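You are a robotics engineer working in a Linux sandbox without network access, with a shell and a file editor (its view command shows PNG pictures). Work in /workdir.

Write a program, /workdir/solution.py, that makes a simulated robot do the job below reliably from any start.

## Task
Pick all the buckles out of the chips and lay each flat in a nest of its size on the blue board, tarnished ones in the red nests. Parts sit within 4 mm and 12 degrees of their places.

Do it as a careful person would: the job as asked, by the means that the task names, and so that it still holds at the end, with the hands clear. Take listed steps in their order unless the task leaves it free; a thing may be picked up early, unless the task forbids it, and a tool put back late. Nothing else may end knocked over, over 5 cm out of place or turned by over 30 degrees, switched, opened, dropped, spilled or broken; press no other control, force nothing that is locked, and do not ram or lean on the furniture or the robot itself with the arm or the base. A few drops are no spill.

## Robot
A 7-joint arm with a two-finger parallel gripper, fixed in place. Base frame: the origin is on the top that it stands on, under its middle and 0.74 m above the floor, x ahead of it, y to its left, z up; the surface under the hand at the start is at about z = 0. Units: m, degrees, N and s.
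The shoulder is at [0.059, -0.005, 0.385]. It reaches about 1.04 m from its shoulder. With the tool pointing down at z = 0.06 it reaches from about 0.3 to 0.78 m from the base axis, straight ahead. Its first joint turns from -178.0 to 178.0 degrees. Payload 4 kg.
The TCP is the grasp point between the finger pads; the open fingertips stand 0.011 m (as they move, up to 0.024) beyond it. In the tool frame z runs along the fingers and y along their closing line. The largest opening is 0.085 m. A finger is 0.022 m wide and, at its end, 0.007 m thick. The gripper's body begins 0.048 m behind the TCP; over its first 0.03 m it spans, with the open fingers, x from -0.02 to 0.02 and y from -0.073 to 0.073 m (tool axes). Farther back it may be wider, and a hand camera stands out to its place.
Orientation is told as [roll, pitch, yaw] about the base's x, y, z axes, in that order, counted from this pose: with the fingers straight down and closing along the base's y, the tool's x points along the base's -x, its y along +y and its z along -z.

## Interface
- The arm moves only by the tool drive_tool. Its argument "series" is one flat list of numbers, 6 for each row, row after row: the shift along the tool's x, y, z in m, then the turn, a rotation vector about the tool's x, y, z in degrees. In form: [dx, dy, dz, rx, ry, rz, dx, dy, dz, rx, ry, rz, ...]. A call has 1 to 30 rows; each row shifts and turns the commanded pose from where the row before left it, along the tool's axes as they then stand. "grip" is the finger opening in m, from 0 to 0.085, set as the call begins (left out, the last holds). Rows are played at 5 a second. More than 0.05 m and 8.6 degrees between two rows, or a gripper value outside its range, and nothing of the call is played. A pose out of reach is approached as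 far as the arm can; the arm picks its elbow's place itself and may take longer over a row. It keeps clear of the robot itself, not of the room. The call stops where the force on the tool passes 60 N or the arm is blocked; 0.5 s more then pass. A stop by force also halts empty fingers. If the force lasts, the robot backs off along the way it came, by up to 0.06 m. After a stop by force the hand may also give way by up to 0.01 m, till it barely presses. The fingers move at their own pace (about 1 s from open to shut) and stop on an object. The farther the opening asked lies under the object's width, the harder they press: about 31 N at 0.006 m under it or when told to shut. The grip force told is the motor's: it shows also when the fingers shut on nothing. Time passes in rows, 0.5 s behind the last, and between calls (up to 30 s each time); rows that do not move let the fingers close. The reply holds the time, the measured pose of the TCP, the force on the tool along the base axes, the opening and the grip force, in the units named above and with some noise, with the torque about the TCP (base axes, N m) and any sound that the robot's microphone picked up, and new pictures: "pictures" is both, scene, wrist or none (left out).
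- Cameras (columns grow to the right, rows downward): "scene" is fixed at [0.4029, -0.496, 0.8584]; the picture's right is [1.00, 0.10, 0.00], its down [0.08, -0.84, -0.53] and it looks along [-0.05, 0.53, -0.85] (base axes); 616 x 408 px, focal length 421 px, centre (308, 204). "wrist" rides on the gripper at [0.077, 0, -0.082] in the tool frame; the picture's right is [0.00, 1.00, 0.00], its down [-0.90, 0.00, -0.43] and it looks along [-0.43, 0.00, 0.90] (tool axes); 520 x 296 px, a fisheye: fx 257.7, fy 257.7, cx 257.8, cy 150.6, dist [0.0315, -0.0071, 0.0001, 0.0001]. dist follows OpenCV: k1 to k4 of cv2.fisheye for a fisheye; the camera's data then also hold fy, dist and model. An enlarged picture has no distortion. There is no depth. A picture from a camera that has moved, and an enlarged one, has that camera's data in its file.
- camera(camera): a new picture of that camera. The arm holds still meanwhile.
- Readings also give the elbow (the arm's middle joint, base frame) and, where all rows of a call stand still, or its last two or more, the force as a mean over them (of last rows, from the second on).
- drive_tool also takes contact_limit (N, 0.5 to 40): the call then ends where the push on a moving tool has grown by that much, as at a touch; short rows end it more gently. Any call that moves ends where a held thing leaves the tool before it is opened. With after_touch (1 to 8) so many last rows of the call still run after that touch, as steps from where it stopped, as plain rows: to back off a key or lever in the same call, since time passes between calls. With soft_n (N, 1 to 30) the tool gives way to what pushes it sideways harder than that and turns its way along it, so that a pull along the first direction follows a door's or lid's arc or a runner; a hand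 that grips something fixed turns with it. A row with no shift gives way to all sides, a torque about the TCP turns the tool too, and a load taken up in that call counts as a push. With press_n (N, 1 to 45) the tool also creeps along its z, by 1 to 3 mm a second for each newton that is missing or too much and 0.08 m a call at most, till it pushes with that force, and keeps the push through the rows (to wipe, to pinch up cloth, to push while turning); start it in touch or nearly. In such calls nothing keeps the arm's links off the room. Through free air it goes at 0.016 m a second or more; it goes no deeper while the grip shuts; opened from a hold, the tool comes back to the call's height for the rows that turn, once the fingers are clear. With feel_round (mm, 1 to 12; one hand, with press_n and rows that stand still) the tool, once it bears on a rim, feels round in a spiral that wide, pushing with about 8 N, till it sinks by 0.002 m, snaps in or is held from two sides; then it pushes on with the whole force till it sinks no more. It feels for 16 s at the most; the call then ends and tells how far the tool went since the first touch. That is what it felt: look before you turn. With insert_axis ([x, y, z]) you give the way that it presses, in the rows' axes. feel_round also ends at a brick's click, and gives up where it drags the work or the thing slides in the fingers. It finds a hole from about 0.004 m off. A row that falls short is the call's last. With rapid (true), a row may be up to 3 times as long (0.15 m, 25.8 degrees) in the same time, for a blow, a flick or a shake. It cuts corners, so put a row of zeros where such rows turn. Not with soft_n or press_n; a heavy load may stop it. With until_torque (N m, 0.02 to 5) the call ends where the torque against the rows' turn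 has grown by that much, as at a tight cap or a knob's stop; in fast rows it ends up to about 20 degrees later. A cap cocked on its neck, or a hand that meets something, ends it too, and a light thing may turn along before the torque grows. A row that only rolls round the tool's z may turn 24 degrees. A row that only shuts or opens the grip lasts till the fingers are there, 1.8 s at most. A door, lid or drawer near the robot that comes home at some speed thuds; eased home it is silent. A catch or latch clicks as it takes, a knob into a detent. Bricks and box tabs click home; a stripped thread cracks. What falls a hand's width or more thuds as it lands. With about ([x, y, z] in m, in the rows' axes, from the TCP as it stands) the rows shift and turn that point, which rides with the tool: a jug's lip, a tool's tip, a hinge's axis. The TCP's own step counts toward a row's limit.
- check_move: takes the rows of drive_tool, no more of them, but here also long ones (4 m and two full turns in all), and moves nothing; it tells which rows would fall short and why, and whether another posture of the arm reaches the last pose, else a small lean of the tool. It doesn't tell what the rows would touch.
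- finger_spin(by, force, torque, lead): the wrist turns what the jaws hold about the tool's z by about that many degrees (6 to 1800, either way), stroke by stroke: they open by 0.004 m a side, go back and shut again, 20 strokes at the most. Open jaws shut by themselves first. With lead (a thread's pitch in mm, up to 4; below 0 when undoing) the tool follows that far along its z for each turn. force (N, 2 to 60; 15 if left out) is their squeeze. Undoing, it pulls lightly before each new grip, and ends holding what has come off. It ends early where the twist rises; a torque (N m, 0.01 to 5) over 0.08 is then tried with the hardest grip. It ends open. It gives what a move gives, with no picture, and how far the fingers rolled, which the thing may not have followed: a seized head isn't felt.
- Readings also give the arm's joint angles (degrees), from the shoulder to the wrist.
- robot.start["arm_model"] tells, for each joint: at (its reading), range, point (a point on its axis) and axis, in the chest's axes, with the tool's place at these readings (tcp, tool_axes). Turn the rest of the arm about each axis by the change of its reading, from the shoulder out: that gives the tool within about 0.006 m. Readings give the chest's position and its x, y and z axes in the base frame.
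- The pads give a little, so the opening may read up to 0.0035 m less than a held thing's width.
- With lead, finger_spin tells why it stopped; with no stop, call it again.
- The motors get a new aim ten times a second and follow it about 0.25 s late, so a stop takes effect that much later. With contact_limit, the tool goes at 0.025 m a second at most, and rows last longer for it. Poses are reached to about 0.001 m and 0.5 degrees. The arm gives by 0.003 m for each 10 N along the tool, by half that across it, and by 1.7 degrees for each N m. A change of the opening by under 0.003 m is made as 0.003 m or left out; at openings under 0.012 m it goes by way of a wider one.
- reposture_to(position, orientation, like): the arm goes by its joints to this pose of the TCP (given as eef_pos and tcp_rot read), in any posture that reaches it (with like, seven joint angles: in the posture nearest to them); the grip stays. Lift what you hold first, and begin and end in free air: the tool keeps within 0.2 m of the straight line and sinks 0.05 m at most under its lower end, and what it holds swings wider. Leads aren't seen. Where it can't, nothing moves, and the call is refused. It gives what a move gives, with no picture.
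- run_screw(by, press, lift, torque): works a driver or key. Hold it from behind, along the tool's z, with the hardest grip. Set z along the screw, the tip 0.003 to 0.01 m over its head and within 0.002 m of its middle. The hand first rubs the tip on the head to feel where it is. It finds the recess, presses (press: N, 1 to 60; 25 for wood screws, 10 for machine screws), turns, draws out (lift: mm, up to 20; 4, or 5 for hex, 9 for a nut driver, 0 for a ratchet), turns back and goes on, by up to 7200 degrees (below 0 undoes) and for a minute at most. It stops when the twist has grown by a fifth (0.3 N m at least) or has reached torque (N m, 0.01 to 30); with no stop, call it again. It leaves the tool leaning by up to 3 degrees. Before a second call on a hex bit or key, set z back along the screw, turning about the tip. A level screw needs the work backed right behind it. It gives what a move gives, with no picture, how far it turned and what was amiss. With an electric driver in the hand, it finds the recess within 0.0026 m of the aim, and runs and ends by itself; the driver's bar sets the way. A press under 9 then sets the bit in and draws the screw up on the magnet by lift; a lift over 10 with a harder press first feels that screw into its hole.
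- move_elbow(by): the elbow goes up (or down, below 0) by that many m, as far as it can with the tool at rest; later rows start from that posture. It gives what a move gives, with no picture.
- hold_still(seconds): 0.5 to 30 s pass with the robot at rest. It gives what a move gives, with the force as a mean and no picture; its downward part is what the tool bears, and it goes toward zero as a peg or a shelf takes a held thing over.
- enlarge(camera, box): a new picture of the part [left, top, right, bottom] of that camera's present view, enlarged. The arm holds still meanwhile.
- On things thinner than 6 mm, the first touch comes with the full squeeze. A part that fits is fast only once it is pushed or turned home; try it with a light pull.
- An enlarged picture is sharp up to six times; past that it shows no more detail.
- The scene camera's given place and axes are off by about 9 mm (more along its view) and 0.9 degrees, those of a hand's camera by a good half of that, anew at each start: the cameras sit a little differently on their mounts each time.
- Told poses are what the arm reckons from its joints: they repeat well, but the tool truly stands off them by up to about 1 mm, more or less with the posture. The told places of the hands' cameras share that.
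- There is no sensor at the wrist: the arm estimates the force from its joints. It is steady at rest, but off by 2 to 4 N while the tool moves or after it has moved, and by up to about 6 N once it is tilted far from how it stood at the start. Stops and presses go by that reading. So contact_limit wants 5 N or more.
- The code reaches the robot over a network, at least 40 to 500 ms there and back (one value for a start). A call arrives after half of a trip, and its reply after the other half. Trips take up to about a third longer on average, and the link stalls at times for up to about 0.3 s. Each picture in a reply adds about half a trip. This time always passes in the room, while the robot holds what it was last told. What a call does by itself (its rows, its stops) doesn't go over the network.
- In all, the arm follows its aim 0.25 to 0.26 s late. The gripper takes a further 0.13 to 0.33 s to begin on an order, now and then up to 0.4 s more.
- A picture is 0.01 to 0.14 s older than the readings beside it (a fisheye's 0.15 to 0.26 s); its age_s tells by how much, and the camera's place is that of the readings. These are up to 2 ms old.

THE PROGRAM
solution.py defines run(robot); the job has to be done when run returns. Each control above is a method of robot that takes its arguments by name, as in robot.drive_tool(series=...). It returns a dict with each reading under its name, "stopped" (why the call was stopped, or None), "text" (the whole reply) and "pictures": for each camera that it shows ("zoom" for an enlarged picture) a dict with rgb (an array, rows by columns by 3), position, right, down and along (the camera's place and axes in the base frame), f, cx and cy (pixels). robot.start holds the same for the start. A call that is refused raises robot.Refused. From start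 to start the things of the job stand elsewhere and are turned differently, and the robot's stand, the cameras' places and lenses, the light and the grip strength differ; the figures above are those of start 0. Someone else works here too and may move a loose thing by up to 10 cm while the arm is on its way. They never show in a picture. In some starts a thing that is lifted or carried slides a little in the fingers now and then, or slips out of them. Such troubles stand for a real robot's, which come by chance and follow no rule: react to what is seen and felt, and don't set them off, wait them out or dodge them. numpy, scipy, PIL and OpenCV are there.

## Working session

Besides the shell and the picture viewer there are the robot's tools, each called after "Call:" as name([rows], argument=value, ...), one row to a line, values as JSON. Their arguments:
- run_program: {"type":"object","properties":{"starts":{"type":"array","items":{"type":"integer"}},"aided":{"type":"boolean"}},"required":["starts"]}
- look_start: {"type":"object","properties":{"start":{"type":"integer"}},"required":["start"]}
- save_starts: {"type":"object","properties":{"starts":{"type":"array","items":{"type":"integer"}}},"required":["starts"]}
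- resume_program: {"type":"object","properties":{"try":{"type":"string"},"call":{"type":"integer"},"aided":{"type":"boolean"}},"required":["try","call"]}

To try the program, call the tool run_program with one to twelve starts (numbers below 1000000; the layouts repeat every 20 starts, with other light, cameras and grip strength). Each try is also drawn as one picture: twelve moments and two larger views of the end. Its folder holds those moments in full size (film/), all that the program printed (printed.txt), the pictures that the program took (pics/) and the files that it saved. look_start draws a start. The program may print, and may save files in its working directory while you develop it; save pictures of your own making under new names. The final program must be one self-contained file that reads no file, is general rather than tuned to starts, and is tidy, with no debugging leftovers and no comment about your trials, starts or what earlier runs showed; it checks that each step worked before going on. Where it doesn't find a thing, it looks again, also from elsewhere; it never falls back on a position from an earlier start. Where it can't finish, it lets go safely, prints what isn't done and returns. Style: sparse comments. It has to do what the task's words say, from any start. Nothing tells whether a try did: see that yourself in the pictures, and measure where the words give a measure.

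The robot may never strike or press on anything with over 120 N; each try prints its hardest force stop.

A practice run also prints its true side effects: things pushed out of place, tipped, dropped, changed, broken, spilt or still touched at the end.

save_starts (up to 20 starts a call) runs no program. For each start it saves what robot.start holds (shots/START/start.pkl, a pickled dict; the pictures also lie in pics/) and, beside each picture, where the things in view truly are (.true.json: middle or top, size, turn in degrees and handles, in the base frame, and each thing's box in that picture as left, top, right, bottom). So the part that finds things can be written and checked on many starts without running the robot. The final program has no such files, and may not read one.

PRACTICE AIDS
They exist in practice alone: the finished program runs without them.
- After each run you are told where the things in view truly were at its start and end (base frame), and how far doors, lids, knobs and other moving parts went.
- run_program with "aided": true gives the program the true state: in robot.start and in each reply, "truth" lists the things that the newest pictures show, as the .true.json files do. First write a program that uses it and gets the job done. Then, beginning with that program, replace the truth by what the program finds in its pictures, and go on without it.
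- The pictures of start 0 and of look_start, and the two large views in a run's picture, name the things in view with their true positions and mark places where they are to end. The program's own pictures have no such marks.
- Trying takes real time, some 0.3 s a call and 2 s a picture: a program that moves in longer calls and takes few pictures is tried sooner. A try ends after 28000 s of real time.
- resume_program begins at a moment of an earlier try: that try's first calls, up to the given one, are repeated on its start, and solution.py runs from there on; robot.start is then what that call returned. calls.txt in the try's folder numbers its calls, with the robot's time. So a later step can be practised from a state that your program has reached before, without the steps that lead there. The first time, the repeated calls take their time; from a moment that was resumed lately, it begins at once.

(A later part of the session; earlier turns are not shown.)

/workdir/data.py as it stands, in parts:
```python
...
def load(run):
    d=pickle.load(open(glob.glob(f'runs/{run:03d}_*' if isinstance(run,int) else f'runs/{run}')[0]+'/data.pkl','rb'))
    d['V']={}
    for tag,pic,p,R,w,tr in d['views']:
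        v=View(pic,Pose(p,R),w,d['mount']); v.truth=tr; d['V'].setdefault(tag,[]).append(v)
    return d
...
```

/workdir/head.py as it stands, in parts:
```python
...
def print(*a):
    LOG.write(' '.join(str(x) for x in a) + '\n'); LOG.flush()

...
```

```bash
cd /workdir && grep -v "    at \|elbow\|check:" runs/016_start45/log.txt | cut -c1-220 | sed -n 18,100p; cat runs/016_start45/printed.txt | tail -5
```

```text
   <small [375.2 126.1  15.5] yaw 39.2 tilt 2.2 s 0.88 c 0.00 b -0.02> 
   <small [417.2 166.1  15.9] yaw -101.0 tilt 2.2 s 0.87 c 0.00 b -0.01> 
   <medium [ 467.8 -139.3   20.4] yaw -101.4 tilt 3.6 s 0.86 c 0.00 b -0.04> 
   <small [593.1  -6.   13.9] yaw -91.3 tilt 1.9 s 0.82 c 0.00 b -0.03> 
   <small [493.3   4.8  15.9] yaw 66.9 tilt 5.1 s 0.82 c 0.00 b -0.02> 
   <small [450.7 -34.4  14.1] yaw 117.2 tilt 4.7 s 0.81 c 0.04 b -0.03> 
   <medium [337.7 -27.7  20.4] yaw 137.1 tilt 0.4 s 0.80 c 0.00 b -0.02> 
   <medium [431.9  57.7  21. ] yaw -67.7 tilt 1.7 s 0.78 c 0.00 b -0.03> 
   <large [558.1 -62.5  20.2] yaw 48.3 tilt 4.0 s 0.78 c 0.00 b -0.03> 
   <medium [283.3  30.8  21.8] yaw -159.3 tilt 3.8 s 0.77 c 0.00 b -0.03> 
   <small [479.2 104.6  15.4] yaw -171.1 tilt 2.9 s 0.74 c 0.00 b -0.02> 
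   <large [408.4 -89.2  18. ] yaw 32.4 tilt 3.0 s 0.72 c 0.00 b -0.04> 
   <large [392.8  14.8  18.4] yaw 34.0 tilt 5.1 s 0.68 c 0.00 b -0.03> 
   <large [ 508.6 -103.9   18.6] yaw 30.4 tilt 0.8 s 0.52 c 0.00 b -0.04> 
   <tarnished [550.1  33.5  14.4] yaw -15.0 tilt 22.6 s 0.35 c 0.17 b 0.08> 
   <tarnished [341.8  92.   17.1] yaw -155.0 tilt 28.6 s 0.29 c 0.19 b 0.07>
  98   seen <small [375.5 126.1  17.4] yaw 39.4 tilt 2.2 s 0.90 c 0.00 b -0.02> | true smal [376. 127.  17.] yaw 40.0 tilt 1
 103   grip <grip h 90 lean -2 along -2.1 sink 2.0 bite 3.5 span 20.7> for None
 105   again <small [375.4 126.   17.9] yaw 39.7 tilt 1.2 s 0.85 c 0.00 b -0.01>
 112   closed 28.1 of 28.0 high -0.5
 121   held <small [379.8 121.   52.1] yaw 39.5 tilt 54.4 s 0.68 c 0.00 b -0.05> was 0.28 change [ 0.2 -1.6  1.1] [ 0.9 -1.3 -0.5] | true smal [380. 121.  50.] yaw 40.0 tilt 54
 124 grips for small [-108.  -94.] [(1.9, <grip h 90 lean 35 along 0.0 sink 2.0 bite 2.5 span 5.0>)]
 131 grips for small [-36. -94.] [(5.9, <grip h 141 lean 43 along 0.0 sink 2.0 bite 1.4 span 1.7>)]
 132 grips for small [-108.  -42.] [(1.9, <grip h 90 lean 35 along 0.0 sink 2.0 bite 2.5 span 5.0>)]
 135 grips for small [-36. -42.] [(1.9, <grip h 90 lean 35 along 0.0 sink 2.0 bite 2.5 span 5.0>)]
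 137 grips for small [ 36. -42.] [(1.9, <grip h 90 lean 35 along 0.0 sink 2.0 bite 2.5 span 5.0>)]
 141 grips for small [108. -42.] [(1.9, <grip h 90 lean 35 along 0.0 sink 2.0 bite 2.5 span 5.0>)]
 173   set down excess 0 flat lean -1
 184   seen <small [ 296.6 -176.6    2.2] yaw -74.4 tilt 0.6 s 0.87 c 0.00 b -0.02> | true smal [ 297. -176.    2.] yaw -74.0 tilt 0
 228   seen <small [ 296.6 -176.7    2.2] yaw -74.5 tilt 0.8 s 0.86 c 0.00 b -0.02> | true smal [ 297. -176.    2.] yaw -74.0 tilt 0
 236   grip <grip h 270 lean 62 along 0.0 sink 2.0 bite 2.3 span 5.6> for None
 237   again <small [ 296.5 -176.7    2.9] yaw -109.6 tilt 178.7 s 0.65 c 0.00 b -0.03>
 245   closed 28.1 of 28.0 high 0.8
 248   held <small [ 298.  -177.3   34.8] yaw 143.1 tilt 173.2 s 0.53 c 0.00 b -0.03> was -0.08 change [-0.8  1.1  0.8] [-7.6  1.8 -0.9] | true smal [ 298. -177.   35.] yaw -74.0 tilt 1
 254   set down excess 77 flat lean -125
 268   seen <small [ 316.1 -255.4    2.2] yaw 148.9 tilt 0.8 s -0.42 c 0.00 b -0.01> 
 272   seen <small [ 315.9 -254.9    2.8] yaw 147.6 tilt 3.5 s -0.42 c 0.00 b -0.00> 
 312   seen <tarnished [550.6  34.1  12. ] yaw -14.3 tilt 27.6 s 0.54 c 0.12 b 0.10> | true tarn [551.  34.  12.] yaw -14.0 tilt 28
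 329   seen <tarnished [550.7  34.   11.2] yaw -14.4 tilt 27.2 s 0.40 c 0.13 b 0.10> | true tarn [551.  34.  12.] yaw -14.0 tilt 28
 337   grip <grip h 180 lean 27 along 6.2 sink 4.5 bite 3.1 span 8.4> for None
 338   again <tarnished [550.2  34.   11.8] yaw -14.4 tilt 28.3 s 0.47 c 0.15 b 0.10>
 349   closed 33.3 of 33.2 high 1.3
 357   held <tarnished [542.6  24.5  51.1] yaw -12.7 tilt 44.9 s 0.63 c 0.00 b 0.13> was 0.32 change [-0.3  0.2  1.3] [0.5 4.8 2.1] | true tarn [543.  25.  51.] yaw -10.0 tilt 42
 362 grips for tarnished [ 36. -94.] [(5.5, <grip h 90 lean 54 along 6.2 sink 2.0 bite 2.0 span 4.5>)]
 363 grips for tarnished [108. -94.] [(1.9, <grip h 90 lean 35 along 0.0 sink 2.0 bite 2.5 span 5.0>)]
 382   set down excess 0 flat lean 32
 393   seen <tarnished [ 394.4 -277.2    2.4] yaw -27.6 tilt 0.5 s 0.61 c 0.00 b 0.11> | true tarn [ 395. -276.    2.] yaw -28.0 tilt 0
 421   seen <tarnished [ 394.6 -277.     2.6] yaw -27.6 tilt 0.5 s 0.61 c 0.00 b 0.11> | true tarn [ 395. -276.    2.] yaw -28.0 tilt 0
 426   grip <grip h 270 lean 62 along 0.0 sink 2.0 bite 2.3 span 5.6> for None
 427   again <tarnished [ 394.5 -277.1    3.2] yaw 164.6 tilt 175.7 s 0.44 c 0.00 b 0.09>
 436   closed 28.1 of 28.0 high 0.7
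 438   held <tarnished [ 395.2 -276.6   36.4] yaw 118.6 tilt 173.7 s 0.45 c 0.00 b 0.08> was 0.32 change [ 0.  -0.  -0.3] [-7.1 -1.9  0.6] | true tarn [ 396. -276.   35.] yaw -27.0 tilt 1
 443   set down excess 70 flat lean -118
 454   seen <small [ 308.3 -197.3   -3.7] yaw -134.8 tilt 33.6 s 0.47 c 0.00 b -0.01> | true smal [ 310. -199.    2.] yaw 44.0 tilt 180
 458   seen <small [ 308.6 -197.3   -5. ] yaw -134.0 tilt 32.7 s 0.43 c 0.00 b -0.02> | true smal [ 310. -199.    2.] yaw 44.0 tilt 180
 487   seen <medium [ 468.2 -138.7   22.6] yaw -101.1 tilt 0.6 s 0.82 c 0.00 b -0.02> | true medi [ 468. -138.   22.] yaw -101.0 tilt 0
 489   grip <grip h 90 lean -0 along 0.0 sink 2.5 bite 4.4 span 22.4> for None
 490   again <medium [ 468.5 -138.9   23. ] yaw -100.9 tilt 0.6 s 0.80 c 0.00 b -0.01>
 496   closed 35.1 of 34.9 high 0.6
 499   held <medium [ 468.7 -140.3   56.5] yaw -101.4 tilt 0.9 s 0.62 c 0.00 b -0.00> was 0.52 change [ 0.2  0.2 -0.6] [ 0.9 -1.  -0.8] | true medi [ 468. -140.   56.] yaw -101.0 tilt 1
 500 grips for medium [-108.   16.] [(0.9, <grip h 90 lean 35 along 0.0 sink 2.5 bite 3.1 span 6.3>)]
 501 grips for medium [-36.  16.] [(0.9, <grip h 90 lean 35 along 0.0 sink 2.5 bite 3.1 span 6.3>)]
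 501 grips for medium [36. 16.] [(0.9, <grip h 90 lean 35 along 0.0 sink 2.5 bite 3.1 span 6.3>)]
 502 grips for medium [108.  16.] [(0.9, <grip h 90 lean 35 along 0.0 sink 2.5 bite 3.1 span 6.3>)]
 514   set down excess 0 flat lean 0
 522   seen <medium [ 394.6 -277.9    6.8] yaw 135.8 tilt 17.0 s 0.81 c 0.00 b -0.00> | true medi [ 395. -277.    7.] yaw 136.0 tilt 18
 548   seen <medium [ 394.1 -277.3    6.9] yaw 134.7 tilt 17.0 s 0.84 c 0.00 b -0.01> | true medi [ 394. -277.    7.] yaw 135.0 tilt 17
 555   grip <grip h 90 lean 62 along 0.0 sink 2.5 bite 2.9 span 7.0> for None
 556   again <medium [ 393.6 -277.1    8.1] yaw 138.3 tilt 163.0 s 0.59 c 0.00 b -0.01>
 567   closed 34.8 of 34.9 high 1.9
 570   held <medium [ 389.2 -271.1   37.6] yaw 142.2 tilt 165.0 s 0.34 c 0.00 b -0.02> was -0.08 change [ 0.6 -0.3 -0.7] [ 0.4 -2.6  0.2] | true medi [ 390. -271.   36.] yaw 134.0 tilt 16
 577   set down excess 70 flat lean -118
 587   seen <medium [ 257.1 -116.5    2.4] yaw -93.9 tilt 0.8 s 0.87 c 0.00 b -0.02> | true medi [ 257. -116.    3.] yaw 86.0 tilt 180
 618   seen <large [558.6 -62.1  22.5] yaw 48.6 tilt 0.7 s 0.77 c 0.00 b -0.02> | true larg [559. -61.  23.] yaw 49.0 tilt 0
 620   grip <grip h 90 lean 1 along 0.0 sink 3.0 bite 5.4 span 21.6> for None
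 622   again <large [558.8 -61.2  23.1] yaw 48.7 tilt 0.7 s 0.83 c 0.00 b -0.01>
 628   closed 44.7 of 44.8 high -0.5
 631   held <large [558.3 -62.6  59.2] yaw 48.5 tilt 0.9 s 0.59 c 0.00 b -0.00> was 0.5 change [-0.1 -0.5  1. ] [-1.3  0.1  0. ] | true larg [559. -63.  59.] yaw 49.0 tilt 1
 632 grips for large [-108.   86.] [(0.1, <grip h 90 lean 0 along 0.0 sink 3.0 bite 5.4 span 21.6>)]
 632 grips for large [-36.  86.] [(0.1, <grip h 90 lean 0 along 0.0 sink 3.0 bite 5.4 span 21.6>)]
 632 grips for large [36. 86.] [(0.1, <grip h 90 lean 0 along 0.0 sink 3.0 bite 5.4 span 21.6>)]
 633 grips for large [108.  86.] [(0.1, <grip h 90 lean 0 along 0.0 sink 3.0 bite 5.4 span 21.6>)]
 637   set down excess 0 flat lean 1
```

```bash
cd /workdir && cat > t33.py <<'EOF'
import pickle, cv2, numpy as np
out = pickle.load(open('runs/016_start45/views.pkl','rb'))
ims=[]
for i in (0,1,6,18,19,24,25,28,36,37,42,43):
    im = cv2.resize(np.ascontiguousarray(out[i][1]['rgb'][...,::-1]), (330,330), interpolation=cv2.INTER_AREA)
    cv2.putText(im, str(out[i][0][:3]), (4,16), 0, 0.5, (0,0,255), 1); ims.append(im)
cv2.imwrite('v/a.png', np.vstack([np.hstack(ims[i:i+4]) for i in (0,4,8)]))
EOF
python3 t33.py
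```

```text
(no output)
```

View /workdir/v/a.png

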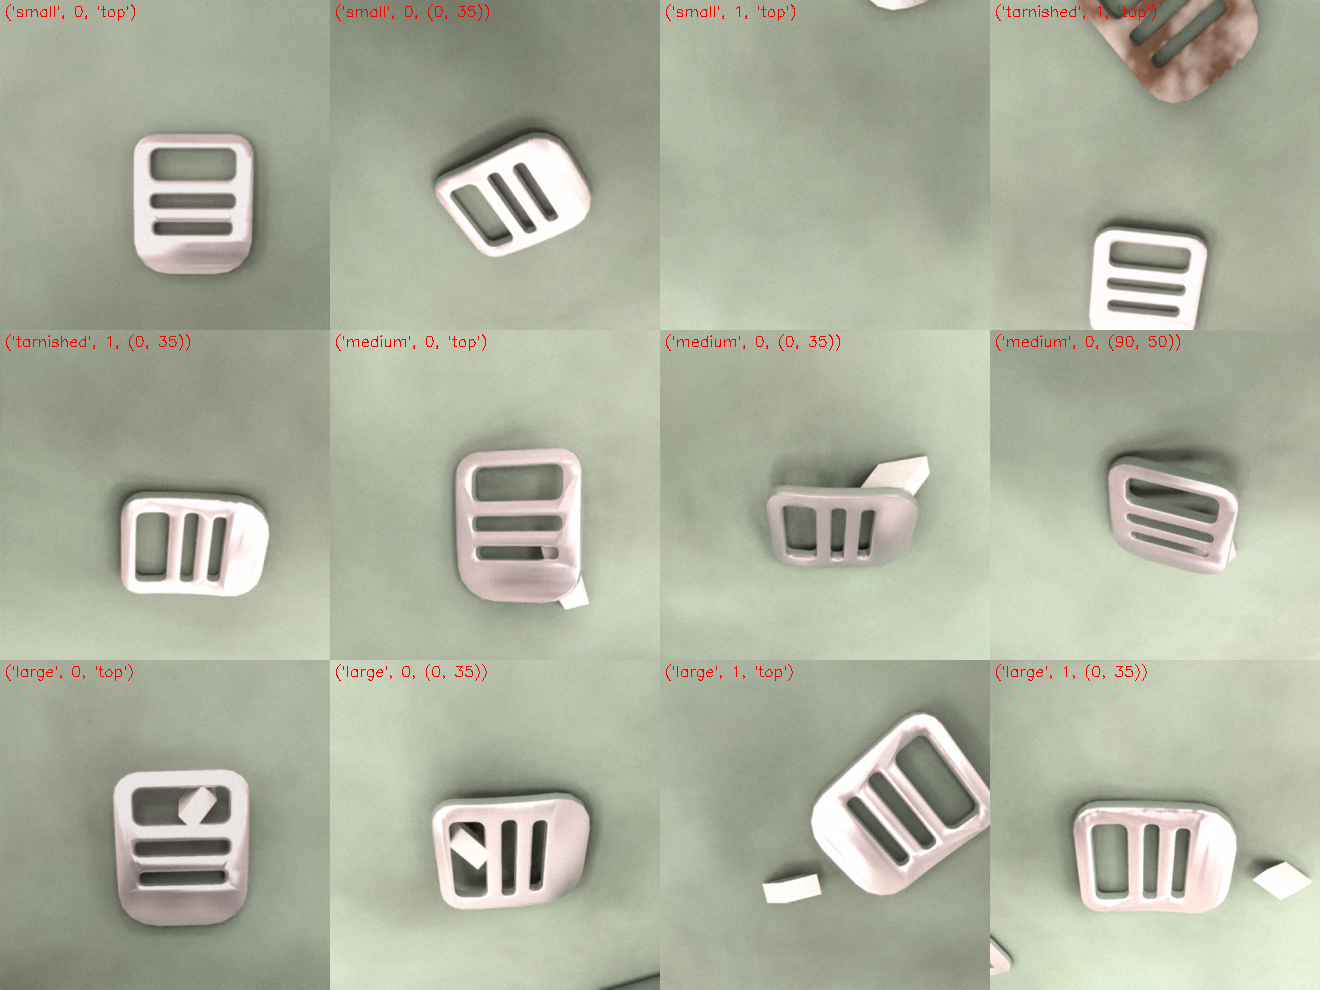

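```bash
cd /workdir && grep -v "probe" runs/016_start49/log.txt | cut -c1-200 | tail -22; grep -v "probe" runs/016_start43/log.txt | cut -c1-200 | tail -14; grep -n -A8 "  shove" runs/015_start40/log.txt | cut -c1-200 | head -70
```

```text
  83     check: row 30 (row 30: the arm would meet the robot's body; short by 0.004 m and 0.0 degrees; no clear posture reaches the last pose from here; it does with the tool t
  84     check: row 30 (row 30: the arm would meet the robot's body; short by 0.012 m and 6.0 degrees; no clear posture reaches the last pose from here; it does with the tool t
  85     check: row 14, 15 (row 14: the arm would meet the robot's body; short by 0.006 m and 1.0 degrees; no clear posture reaches the last pose from here; it does with the to
  87     check: row 18, 19 (row 18: the arm would meet the robot's body; short by 0.013 m and 8.0 degrees; no clear posture reaches the last pose from here; it does with the to
  90     check: row 30 (row 30: the arm would meet the robot's body; short by 0.018 m and 8.0 degrees; no clear posture reaches the last pose from here; it does with the tool t
  92     check: row 30 (row 30: the arm would meet the robot's body; short by 0.012 m and 9.0 degrees; no clear posture reaches the last pose from here; it does with the tool t
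  93     check: row 16 (row 16: the arm would meet the robot's body; short by 0.01 m and 0.0 degrees; no clear posture reaches the last pose from here; it does with the tool tu
  94     check: row 15, 16 (row 15: the arm would meet the robot's body; short by 0.006 m and 1.0 degrees; no clear posture reaches the last pose from here; it does with the to
  96     check: row 29, 30 (row 29: the arm would meet the robot's body; short by 0.006 m and 10.0 degrees; no clear posture reaches the last pose from here; it does with the t
  98     check: row 30 (row 30: the arm would meet the robot's body; short by 0.006 m and 0.0 degrees; no clear posture reaches the last pose from here; it does with the tool t
 100     check: row 19 (row 19: the arm would meet the robot's body; short by 0.002 m and 6.0 degrees; no clear posture reaches the last pose from here; it does with the tool t
 101     check: row 16, 17 (row 16: the arm would meet the robot's body; short by 0.007 m and 1.0 degrees; no clear posture reaches the last pose from here; it does with the to
 105     at [0.3482 0.1415 0.2916] [10.3, 2.5, 134.1] h 103 q [ 64  20  44 112  -8  62 -63] F [3.2, -1.1, 1.6] w 0.0 34.8 
 108     at [0.2643 0.1827 0.2334] [6.1, -24.9, -138.0] h 177 q [ 59  29  17 112  -2  65   3] F [3.3, -0.4, 1.2] w 0.0 34.5 
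 110     at [0.1815 0.2245 0.1748] [-39.8, -8.4, -45.2] h 253 q [ 50  46 -12 104   4  71  67] F [3.0, -2.1, 3.1] w 0.0 33.7 
 111     at [0.1407 0.2432 0.1461] [-43.9, 22.6, -13.2] h 292 q [ 48  58 -26  98  10  75  98] F [1.3, -2.5, 3.7] w 0.0 34.4 
 112     elbow 0.02 to 0.004 [ 58  55 -10  99  -1  74 110] 81.4 None
 113     at [0.1185 0.2553 0.1304] [-37.0, 39.3, 5.4] h 312 q [ 56  60 -16  95   2  76 126] F [2.5, -2.5, 3.7] w 0.0 33.7 
 115     at [0.0842 0.2539 0.0976] [-0.4, 57.6, 54.4] h 345 q [ 53  71 -28  92   8  78 152] F [0.5, -1.9, 2.2] w 0.0 34.4 
 127     at [0.1274 0.2614 0.0799] [1.8, 55.0, 60.3] h 352 q [ 51  72 -27  87  13  80 156] F [2.1, -1.8, 2.5] w 0.0 34.4 
 128     elbow 0.028 to 0.003 [ 63  68  -7  88  -2  78 172] 93.0 None
 129     at [0.1474 0.2268 0.0644] [0.5, 67.0, 60.7] h 356 q [ 54  79 -17  81   9  89 165] F [2.8, -1.0, 5.3] w 0.0 34.6 
  57     at [0.3356 0.3206 0.3344] [0.0, -14.5, 90.5] h 49 q [  30   14  -14  107   -9   50 -127] F [-0.2, 0.4, 0.2] w 0.0851 0.1 
  58 sheet [0.173 0.166 0.   ] 0.6
  58 tray aligned [0.453 0.27  0.   ] 0.0
  62     at [0.2147 0.299  0.2694] [-2.6, 0.1, -179.9] h 119 q [ 36  16 -31 119  10  45 -73] F [-0.2, 1.5, 0.0] w 0.0 17.7 
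  64     at [0.0931 0.2758 0.206 ] [0.2, -8.8, -90.3] h 185 q [ 46  32 -52 124  32  49 -30] F [1.0, 1.1, -0.1] w 0.0 16.7 
  67     at [0.0308 0.2719 0.1457] [-29.9, -1.6, -3.2] h 263 q [ 56  65 -64 109  43  75  34] F [1.8, -0.9, 0.4] w 0.0 16.5 
  69     at [0.0108 0.2691 0.1199] [-34.9, 20.0, 26.2] h 296 q [ 59  79 -69 100  46  87  65] F [-0.2, -0.7, 1.1] w 0.0 17.7 
  72     elbow 0.168 to 0.005 [ 88  53 -11 102   4  65 111] 66.5 None
  73     at [-0.0022  0.2699  0.106 ] [-30.9, 35.1, 44.3] h 317 q [ 86  60 -18  96   8  71 126] F [-0.2, 0.2, -1.2] w 0.0 16.9 
  74     at [-0.0143  0.2672  0.0903] [-16.9, 49.1, 67.9] h 337 q [ 84  68 -24  90  11  77 144] F [1.7, 2.3, -0.5] w 0.0 16.9 
  76     elbow 0.021 to 0.003 [ 93  65  -8  90   0  76 156] 70.7 None
  77     at [-0.0236  0.2681  0.0811] [-0.1, 54.8, 90.2] h 351 q [ 89  70 -18  86   6  80 163] F [0.4, -0.1, -0.1] w 0.0 16.6 
  89     at [0.0439 0.2711 0.0792] [0.2, 58.2, 105.5] h 366 q [ 84  75 -26  83  24  89 163] F [0.7, 2.0, -0.8] w 0.0 17.2 
  90     elbow 0.027 to 0.004 [ 93  71 -10  84  13  85 175] 80.1 None
380: 637   shove 42.6 to 26.6 lean 50.0 skew 20 gap 7.7
381- 638     at [0.0799 0.2503 0.0491] [0.7, 49.9, 65.6] h -10 q [  88   68   20   96  -25   72 -166] F [0.3, 0.8, 0.1] w 0.0 25.0 
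382- 639     at [0.0803 0.2515 0.0498] [-0.2, 50.2, 64.8] h -11 q [  89   69   21   96  -26   73 -166] F [1.1, -0.6, 0.3] w 0.0 25.0 
383- 639     at [0.0804 0.2502 0.0496] [-0.3, 50.2, 64.8] h -11 q [  90   69   23   96  -27   73 -165] F [0.1, -0.6, -2.0] w 0.0 25.4 
384- 640     at [0.0799 0.2503 0.0486] [0.0, 49.7, 65.0] h -11 q [  91   69   24   97  -28   73 -163] F [1.4, -0.5, -1.3] w 0.0 25.7 
385- 642     at [0.0648 0.2362 0.0496] [0.0, 49.7, 65.0] h -12 q [  92   68   24  100  -29   70 -163] F [2.4, -0.5, -2.9] w 0.0 25.2 
386- 643     at [0.08   0.2507 0.0991] [-0.2, 50.0, 64.3] h -11 q [  94   64   30   99  -29   79 -161] F [2.4, -2.0, -2.0] w 0.0 24.8 
387- 643 HANDLE <small [ 41.7 215.9  20. ] yaw -45.0 tilt 0.0 s 0.75 c 0.00 b -0.01> open 3
388- 644     at [0.0774 0.2488 0.1081] [21.6, 41.0, 95.2] h 11 q [  92   58   24  104  -26   72 -143] F [1.0, 0.5, -2.1] w 0.0604 0.1 
--
400: 656   shove 25.9 to 17.0 lean 58.0 skew 20 gap 7.2
401- 657     at [0.0698 0.2419 0.0476] [-0.2, 58.0, 64.7] h 349 q [ 66  74 -15  90   3  74 164] F [2.1, 2.0, 0.4] w 0.0 22.8 
402- 658     at [0.0689 0.2424 0.0477] [-0.2, 57.9, 64.7] h 349 q [ 66  74 -16  90   4  74 162] F [2.4, 0.3, -0.5] w 0.0 22.5 
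403- 659     at [0.0594 0.2325 0.0473] [-0.2, 57.9, 64.7] h 348 q [ 64  75 -21  92   8  72 159] F [2.4, 0.4, -2.2] w 0.0 22.3 
404- 660     at [0.0833 0.2731 0.0784] [0.4, 57.9, 65.6] h 350 q [ 63  73 -22  84   8  82 159] F [1.9, -1.6, -1.1] w 0.0 22.7 
405- 660 HANDLE <small [ 34.9 209.1  20. ] yaw -45.0 tilt 0.0 s 0.66 c 0.00 b -0.08> open 3
406- 662     at [0.0834 0.2742 0.0948] [-28.6, 52.5, 30.7] h 330 q [ 66  70 -15  86   2  83 144] F [1.9, 2.4, -3.4] w 0.0576 0.1 
407- 663     at [0.0845 0.2752 0.1095] [-44.2, 40.3, 8.2] h 310 q [ 69  66 -10  87  -2  83 129] F [1.2, -1.4, -1.2] w 0.0852 0.0 
408- 663     at [0.084 0.274 0.123] [-50.6, 24.4, -7.0] h 290 q [ 73  62  -3  90  -7  82 113] F [3.4, 1.9, -3.2] w 0.0852 0.1 
--
545: 836   shove 39.6 to 23.6 lean 61.0 skew -45 gap 5.1
546- 837     at [0.1335 0.1961 0.0465] [-0.3, 60.8, -0.4] h 330 q [ 13  76 -22 108  -7  53 156] F [3.4, -0.8, -0.8] w 0.0 22.4 
547- 838     at [0.1347 0.1956 0.0467] [-0.2, 60.8, 0.1] h 330 q [ 14  76 -22 108  -6  54 156] F [1.8, -0.6, -0.7] w 0.0 22.3 
548- 839     at [0.1339 0.1969 0.0465] [-0.1, 61.3, -0.3] h 330 q [ 13  76 -22 108  -7  54 156] F [1.5, -0.1, 0.3] w 0.0 22.8 
549- 839     at [0.1338 0.1958 0.0464] [-0.1, 61.3, -0.3] h 330 q [ 13  76 -22 108  -6  54 156] F [1.5, -0.3, -0.9] w 0.0 22.2 
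550- 841     at [0.1192 0.1815 0.0463] [-0.3, 60.8, 0.1] h 331 q [ 11  77 -23 111  -3  50 154] F [2.0, -0.4, -0.2] w 0.0 22.3 
551- 843     at [0.1555 0.1961 0.0689] [0.7, 60.7, 0.3] h 332 q [ 10  74 -25 106  -3  58 153] F [1.9, -1.8, -2.3] w 0.0 22.6 
552- 843 HANDLE <small [ 90.6 162.7  20. ] yaw -45.0 tilt 0.0 s 0.85 c 0.00 b -0.03> open 2
553- 844     at [0.1632 0.1815 0.0863] [-29.4, 52.7, -36.9] h 312 q [ 12  68 -19 110  -9  57 138] F [1.9, -0.9, 0.4] w 0.0668 0.0 
--
564: 858   shove 25.4 to 17.0 lean 63.0 skew -45 gap 5.3
565- 860     at [0.1257 0.1848 0.0461] [0.1, 63.1, 0.1] h 332 q [ 11  78 -23 108  -4  54 155] F [2.1, 0.3, -0.8] w 0.0 24.8 
566- 861     at [0.1161 0.1777 0.0455] [0.3, 63.0, 0.2] h 332 q [ 10  78 -23 110  -4  52 156] F [3.7, 0.5, -0.9] w 0.0 25.1 
567- 863     at [0.1611 0.1836 0.0744] [-0.7, 63.0, -0.7] h 334 q [ 10  74 -23 105  -4  61 155] F [2.6, 0.2, -0.9] w 0.0 25.3 
568- 863 HANDLE <small [ 86.  158.1  20. ] yaw -45.0 tilt 0.0 s 0.81 c 0.00 b -0.09> open 2
569- 864     at [0.1602 0.1781 0.0826] [-31.2, 53.5, -38.3] h 313 q [ 12  69 -17 110 -10  58 140] F [3.9, 0.2, -1.1] w 0.0712 0.0 
570- 865     at [0.1593 0.1707 0.0913] [-44.2, 38.9, -60.6] h 292 q [ 15  64 -11 114 -17  55 127] F [3.0, -0.2, -0.8] w 0.0852 0.0 
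571- 867     at [0.1565 0.1472 0.1227] [-39.9, -19.9, -124.8] h 210 q [ 28  50  13 131 -39  50  71] F [1.9, -1.8, -2.1] w 0.0852 0.0 
572- 869     at [0.1532 0.1263 0.1507] [0.3, -34.3, 154.7] h 143 q [ 37  41  35 143 -51  51  23] F [2.4, -1.0, -1.0] w 0.0852 0.1 
--
580: 879   shove 20.2 to 17.0 lean 65.0 skew -45 gap 6.1
581- 881     at [0.1232 0.181  0.0455] [-0.7, 64.6, -0.4] h 332 q [ 12  79 -20 108  -6  55 158] F [3.5, -0.4, -0.9] w 0.0 24.3 
582- 882     at [0.1224 0.1823 0.045 ] [0.6, 65.1, 0.2] h 332 q [ 11  80 -22 107  -5  55 157] F [2.3, -0.4, 0.1] w 0.0 25.0 
583- 883     at [0.1225 0.1815 0.0451] [-0.6, 65.2, -0.4] h 332 q [ 11  80 -22 107  -5  56 157] F [1.9, -0.8, 0.8] w 0.0 24.2 
584- 884     at [0.1229 0.1815 0.0459] [0.0, 64.9, -0.2] h 332 q [ 10  80 -23 108  -4  55 156] F [1.1, -1.1, 0.0] w 0.0 23.8 
585- 885     at [0.117  0.1773 0.0448] [0.2, 64.7, 0.0] h 332 q [ 10  80 -23 109  -4  54 156] F [6.5, 1.0, 1.1] w 0.0 24.5 
586- 886     at [0.1441 0.1807 0.0647] [0.4, 65.2, 0.6] h 334 q [  9  77 -23 106  -3  60 155] F [1.2, -2.0, -2.0] w 0.0 24.1 
587- 886 HANDLE <small [ 86.  158.1  20. ] yaw -45.0 tilt 0.0 s 0.80 c 0.00 b -0.13> open 2
588- 887     check: row 1, 2, 3, 4, 5, 6, 7, 8, 9, 10, 11, 12, 13, 14, 15, 16, 17, 18, 19 (row 1: the arm would meet the robot's body; short by 0.01 m and 4.0 degrees; another post
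```

```bash
cd /workdir && tail -32 runs/016_start41/log.txt | cut -c1-220; ls runs/016_start41 runs/016_start41/pics | head -40
```

```text
  57     at [0.4595 0.0645 0.3355] [-1.9, -13.8, 52.7] h 50 q [ -11   11  -15  110   -8   49 -126] F [0.5, 0.6, -0.2] w 0.0853 0.0 
  58     at [0.4625 0.0613 0.334 ] [0.3, -14.3, 44.8] h 44 q [ -10   12  -14  110   -9   48 -132] F [-1.5, 0.1, -0.4] w 0.0853 0.0 
  60 sheet [0.197 0.161 0.   ] 2.3
  60 tray aligned [ 0.5131 -0.0589  0.    ] -45.0
  63     at [0.4721 0.0878 0.2004] [-7.3, -0.1, 135.3] h 127 q [-11  31 -27 114  18  33 -71] F [-1.2, -0.2, -0.4] w 0.04 0.2 
  66     at [0.482  0.1137 0.0671] [0.2, -0.1, -135.1] h 210 q [ -8  55 -35 108  54  36 -18] F [-0.3, 0.1, 0.2] w 0.04 0.1 
  71     at [0.4822 0.114  0.041 ] [0.6, -0.2, -135.3] h 209 q [ -5  57 -31 108  57  32 -20] F [-0.8, 0.3, 3.1] w 0.04 0.0 stopped in row 11: the force on the tool changed by as much as was asked; the commanded po
  73     at [0.4829 0.1141 0.0427] [0.3, 0.1, -134.8] h 210 q [ -6  57 -32 108  57  32 -20] F [0.6, -0.8, 4.3] w 0.0165 0.9 
  75     at [0.4796 0.1144 0.0641] [-0.1, 0.2, -135.3] h 210 q [ -7  55 -34 108  54  34 -18] F [-0.1, 0.1, 0.1] w 0.016 0.0 
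  79     at [ 0.3421 -0.2009  0.0527] [-0.4, -0.1, -131.4] h 264 q [-55  51 -27 125  70  22  17] F [-0.7, -0.3, 0.1] w 0.016 0.1 
  80     at [ 0.3262 -0.2172  0.0403] [0.1, -0.3, -134.9] h 264 q [-55  52 -22 126  76  18  11] F [-1.0, -0.9, 0.8] w 0.016 0.2 
  81     at [ 0.3262 -0.2171  0.0403] [0.1, -0.3, -134.9] h 264 q [-55  52 -22 126  76  18  11] F [-1.0, -1.0, 0.8] w 0.05 0.1 
  85     at [ 0.6128 -0.018   0.0676] [0.0, 0.3, -135.1] h 227 q [-23  64 -40  83  48  51  13] F [-0.9, -0.6, 0.3] w 0.04 0.0 
  89     at [ 0.6131 -0.0173  0.0334] [-0.1, -0.1, -135.1] h 227 q [-22  67 -38  82  49  48  12] F [-3.4, -0.9, 11.7] w 0.0408 1.9 
  94     at [ 0.6095 -0.0122  0.0358] [-0.8, 0.0, -134.8] h 227 q [-22  67 -38  82  49  48  13] F [-11.3, 5.2, 19.3] w 0.0195 15.2 
  96     at [ 0.6133 -0.022   0.0571] [0.7, -0.2, -135.4] h 227 q [-22  65 -38  83  48  49  12] F [-0.6, -1.0, -1.3] w 0.0107 0.9 stopped in row 2: the held thing left the tool; the commanded pose is now the measured one
 102     at [ 0.3317 -0.2806  0.0391] [-0.1, 0.1, -134.9] h 271 q [-67  55 -30 116  65  27  31] F [-0.4, 0.2, 1.0] w 0.0155 0.1 
 104     at [ 0.3319 -0.2813  0.0401] [-0.1, 0.0, -134.9] h 271 q [-67  55 -30 116  65  27  32] F [-0.3, 0.2, 0.4] w 0.0495 0.0 
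 108     at [ 0.6133 -0.1587  0.0669] [0.2, -0.1, -134.8] h 241 q [-36  66 -41  77  48  54  29] F [-0.5, -0.3, -0.4] w 0.0395 0.1 
 112     at [ 0.6126 -0.1582  0.0378] [-0.1, 0.0, -135.2] h 241 q [-35  69 -39  77  48  51  29] F [-1.6, -0.3, 2.2] w 0.0395 0.4 stopped in row 10: the force on the tool changed by as much as was asked; the commanded po
 114     at [ 0.612  -0.1571  0.0377] [-0.1, 0.0, -135.2] h 241 q [-35  69 -39  77  48  51  29] F [-1.0, 0.6, 3.7] w 0.0155 0.0 
 115     at [ 0.6115 -0.1589  0.0662] [0.0, 0.0, -135.2] h 241 q [-36  66 -40  77  47  54  30] F [-1.0, -1.4, 0.2] w 0.0155 0.2 
 119     at [ 0.3961 -0.2885  0.0394] [0.1, 0.2, -134.9] h 266 q [-63  59 -34 106  58  34  36] F [-0.6, 0.6, -0.2] w 0.0155 0.1 
 120     at [ 0.3965 -0.2885  0.0395] [0.1, 0.2, -134.9] h 266 q [-63  59 -34 106  58  34  36] F [-0.6, 0.5, -0.3] w 0.0495 0.1 
 124     at [0.5212 0.0054 0.0671] [0.1, 0.0, -135.0] h 224 q [-21  56 -35 103  51  38   2] F [-1.6, 0.4, -0.1] w 0.0395 0.0 
 128     at [0.5207 0.0045 0.0299] [0.2, 0.1, -134.9] h 224 q [-20  60 -32 103  55  34  -2] F [-1.1, -0.7, 5.8] w 0.04 0.4 
 130     at [0.5233 0.0017 0.03  ] [0.5, 0.0, -135.0] h 225 q [-20  60 -32 102  55  34  -2] F [3.1, -4.0, 4.0] w 0.0168 2.6 
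 132     at [0.5169 0.0068 0.0643] [-0.7, -0.3, -135.0] h 224 q [-22  57 -35 103  51  38   1] F [-0.3, -0.5, 0.7] w 0.016 0.1 
 136     at [ 0.403  -0.3524  0.0384] [0.0, 0.3, -135.0] h 271 q [-68  63 -38  96  55  41  47] F [-0.8, 0.3, 0.1] w 0.016 0.1 
 138     at [ 0.4031 -0.3522  0.0384] [0.0, 0.3, -135.0] h 271 q [-68  63 -38  96  55  41  47] F [-0.8, 0.2, 0.2] w 0.05 0.0 
 139     at [ 0.324  -0.3184  0.2215] [-0.1, 15.2, -135.2] h 286 q [-99  48 -63 105  33  54  70] F [-0.7, 0.1, -0.1] w 0.0848 0.0 
 140 FOUND 0
runs/016_start41:
calls.txt
film
film.png
log.txt
pics
printed.txt
solution.py

runs/016_start41/pics:
000_scene.json
000_scene.png
000_wrist.json
000_wrist.png
007_wrist.json
007_wrist.png
010_wrist.json
010_wrist.png
014_wrist.json
014_wrist.png
018_zoom.json
018_zoom.png
021_zoom.json
021_zoom.png
026_zoom.json
026_zoom.png
030_zoom.json
030_zoom.png
034_wrist.json
034_wrist.png
043_wrist.json
043_wrist.png
089_zoom.json
089_zoom.png
```

```bash
cd /workdir && ls runs/016_start41/pics/089*; python3 -c "
import json; print(json.load(open('shots/0/pics/000_scene.true.json')) if False else '')
" ; ls shots/0 shots/0/pics; python3 - <<'EOF'
import json,glob
f=glob.glob('/workdir/shots/0/pics/*true.json')[0]
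d=json.load(open(f))
print(type(d), len(d))
names={}
for k in (d if isinstance(d,list) else d['things']):
    names.setdefault(k['name'].split()[0] if 'name' in k else '?', []).append(k)
for n,v in names.items(): print(n, len(v), v[0])
EOF
ls runs/015_start46/pics | grep zoom.png | wc -l; cat fp.py m.py lh.sh
```

```text
runs/016_start41/pics/089_zoom.json
runs/016_start41/pics/089_zoom.png

shots/0:
pics
start.pkl

shots/0/pics:
000_scene.json
000_scene.png
000_scene.true.json
000_wrist.json
000_wrist.png
000_wrist.true.json
<class 'dict'> 2
small 6 {'name': 'small buckle', 'centre': [0.479, 0.031, 0.017], 'size': [0.028, 0.033, 0.004], 'yaw': -170.0, 'tilt': 2, 'foot_top_z': [0.014, 0.019], 'box': [173, 47, 201, 72]}
tarnished 2 {'name': 'tarnished buckle', 'centre': [0.534, -0.007, 0.013], 'size': [0.028, 0.033, 0.004], 'yaw': -21.0, 'tilt': 27, 'foot_top_z': [0.002, 0.025], 'box': [151, 88, 175, 112]}
medium 4 {'name': 'medium buckle', 'centre': [0.339, -0.098, 0.022], 'size': [0.035, 0.041, 0.005], 'yaw': 137.0, 'tilt': 0, 'foot_top_z': [0.02, 0.025], 'box': [76, -49, 116, -6]}
large 4 {'name': 'large buckle', 'centre': [0.506, -0.175, 0.023], 'size': [0.045, 0.053, 0.006], 'yaw': 33.0, 'tilt': 2, 'foot_top_z': [0.019, 0.027], 'box': [50, 70, 82, 112]}
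196
import json,glob,numpy as np,sys,re
from core import *
def find(run,t0,t1):
    """pictures taken between these real times of the log"""
    out=[]; L=[l for l in open(f'/workdir/runs/{run}/log.txt') if '    at [' in l and t0<=int(l.split()[0])<=t1]
    cams=[]
    for l in L:
        n=[float(x) for x in re.findall(r'-?\d+\.?\d*(?:e-?\d+)?',l.split(' at ')[1])[:6]]
        cams.append(Pose(n[:3],Rotation.from_euler('xyz',n[3:],degrees=True).as_matrix()@DOWN)(CAMERA.p))
    for f in sorted(glob.glob(f'/workdir/runs/{run}/pics/*_zoom.json'),key=lambda f:int(f.split('/')[-1].split('_')[0])):
        p=np.array(json.load(open(f))['position'])
        if min(np.linalg.norm(p-c) for c in cams)<0.0015: out.append(f[9:-5])
    return out
if __name__=='__main__': print(*find(sys.argv[1],int(sys.argv[2]),int(sys.argv[3])))
import sys,cv2,numpy as np,glob
n=int(sys.argv[1]); s=int(sys.argv[2]); fs=[f for a in sys.argv[3:] for f in sorted(glob.glob(a))]
ims=[]
for f in fs:
    i=cv2.imread(f); h,w=i.shape[:2]; k=s/max(h,w); i=cv2.resize(i,None,fx=k,fy=k,interpolation=cv2.INTER_AREA)
    o=np.zeros((s,s,3),np.uint8); o[:i.shape[0],:i.shape[1]]=i[:s,:s]; cv2.putText(o,f.split('/')[-1][:-4],(3,14),0,0.5,(0,255,255),1); ims.append(o)
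ims+=[ims[0]*0]*(-len(ims)%n)
cv2.imwrite('/workdir/v/a.png',np.vstack([np.hstack(ims[i:i+n]) for i in range(0,len(ims),n)]))
#!/bin/bash
# lh.sh run from to [pattern]: key events
awk -v a=${2:-0} -v b=${3:-99999} '$1+0>=a && $1+0<=b' runs/$1/log.txt | grep "${4:-SETBACK\|  place \|shove\|by nest\|KEEP\|STRAIGHT\|final drop}" | sed 's/ tilt / t /g; s/ yaw / y /g; s/  */ /g; s/tarnished/tarn/g; s/ c 0.00//g; s/ b -\?0.0[0-2]//g; s/stopped in row/row/; s/\[ /[/g; s/ \]/]/g; s/\(\.[0-9][0-9][0-9]\)[0-9]*/\1/g; s/\. / /g; s/\.\]/]/g' | cut -c1-${W:-125}
```

```bash
cd /workdir && F=$(python3 fp.py 016_start45 96 106); echo $F; python3 m.py 2 600 $(for f in $F; do echo $f.png; done | head -2)
```

```text
runs/016_start45/pics/065_zoom runs/016_start45/pics/070_zoom
```

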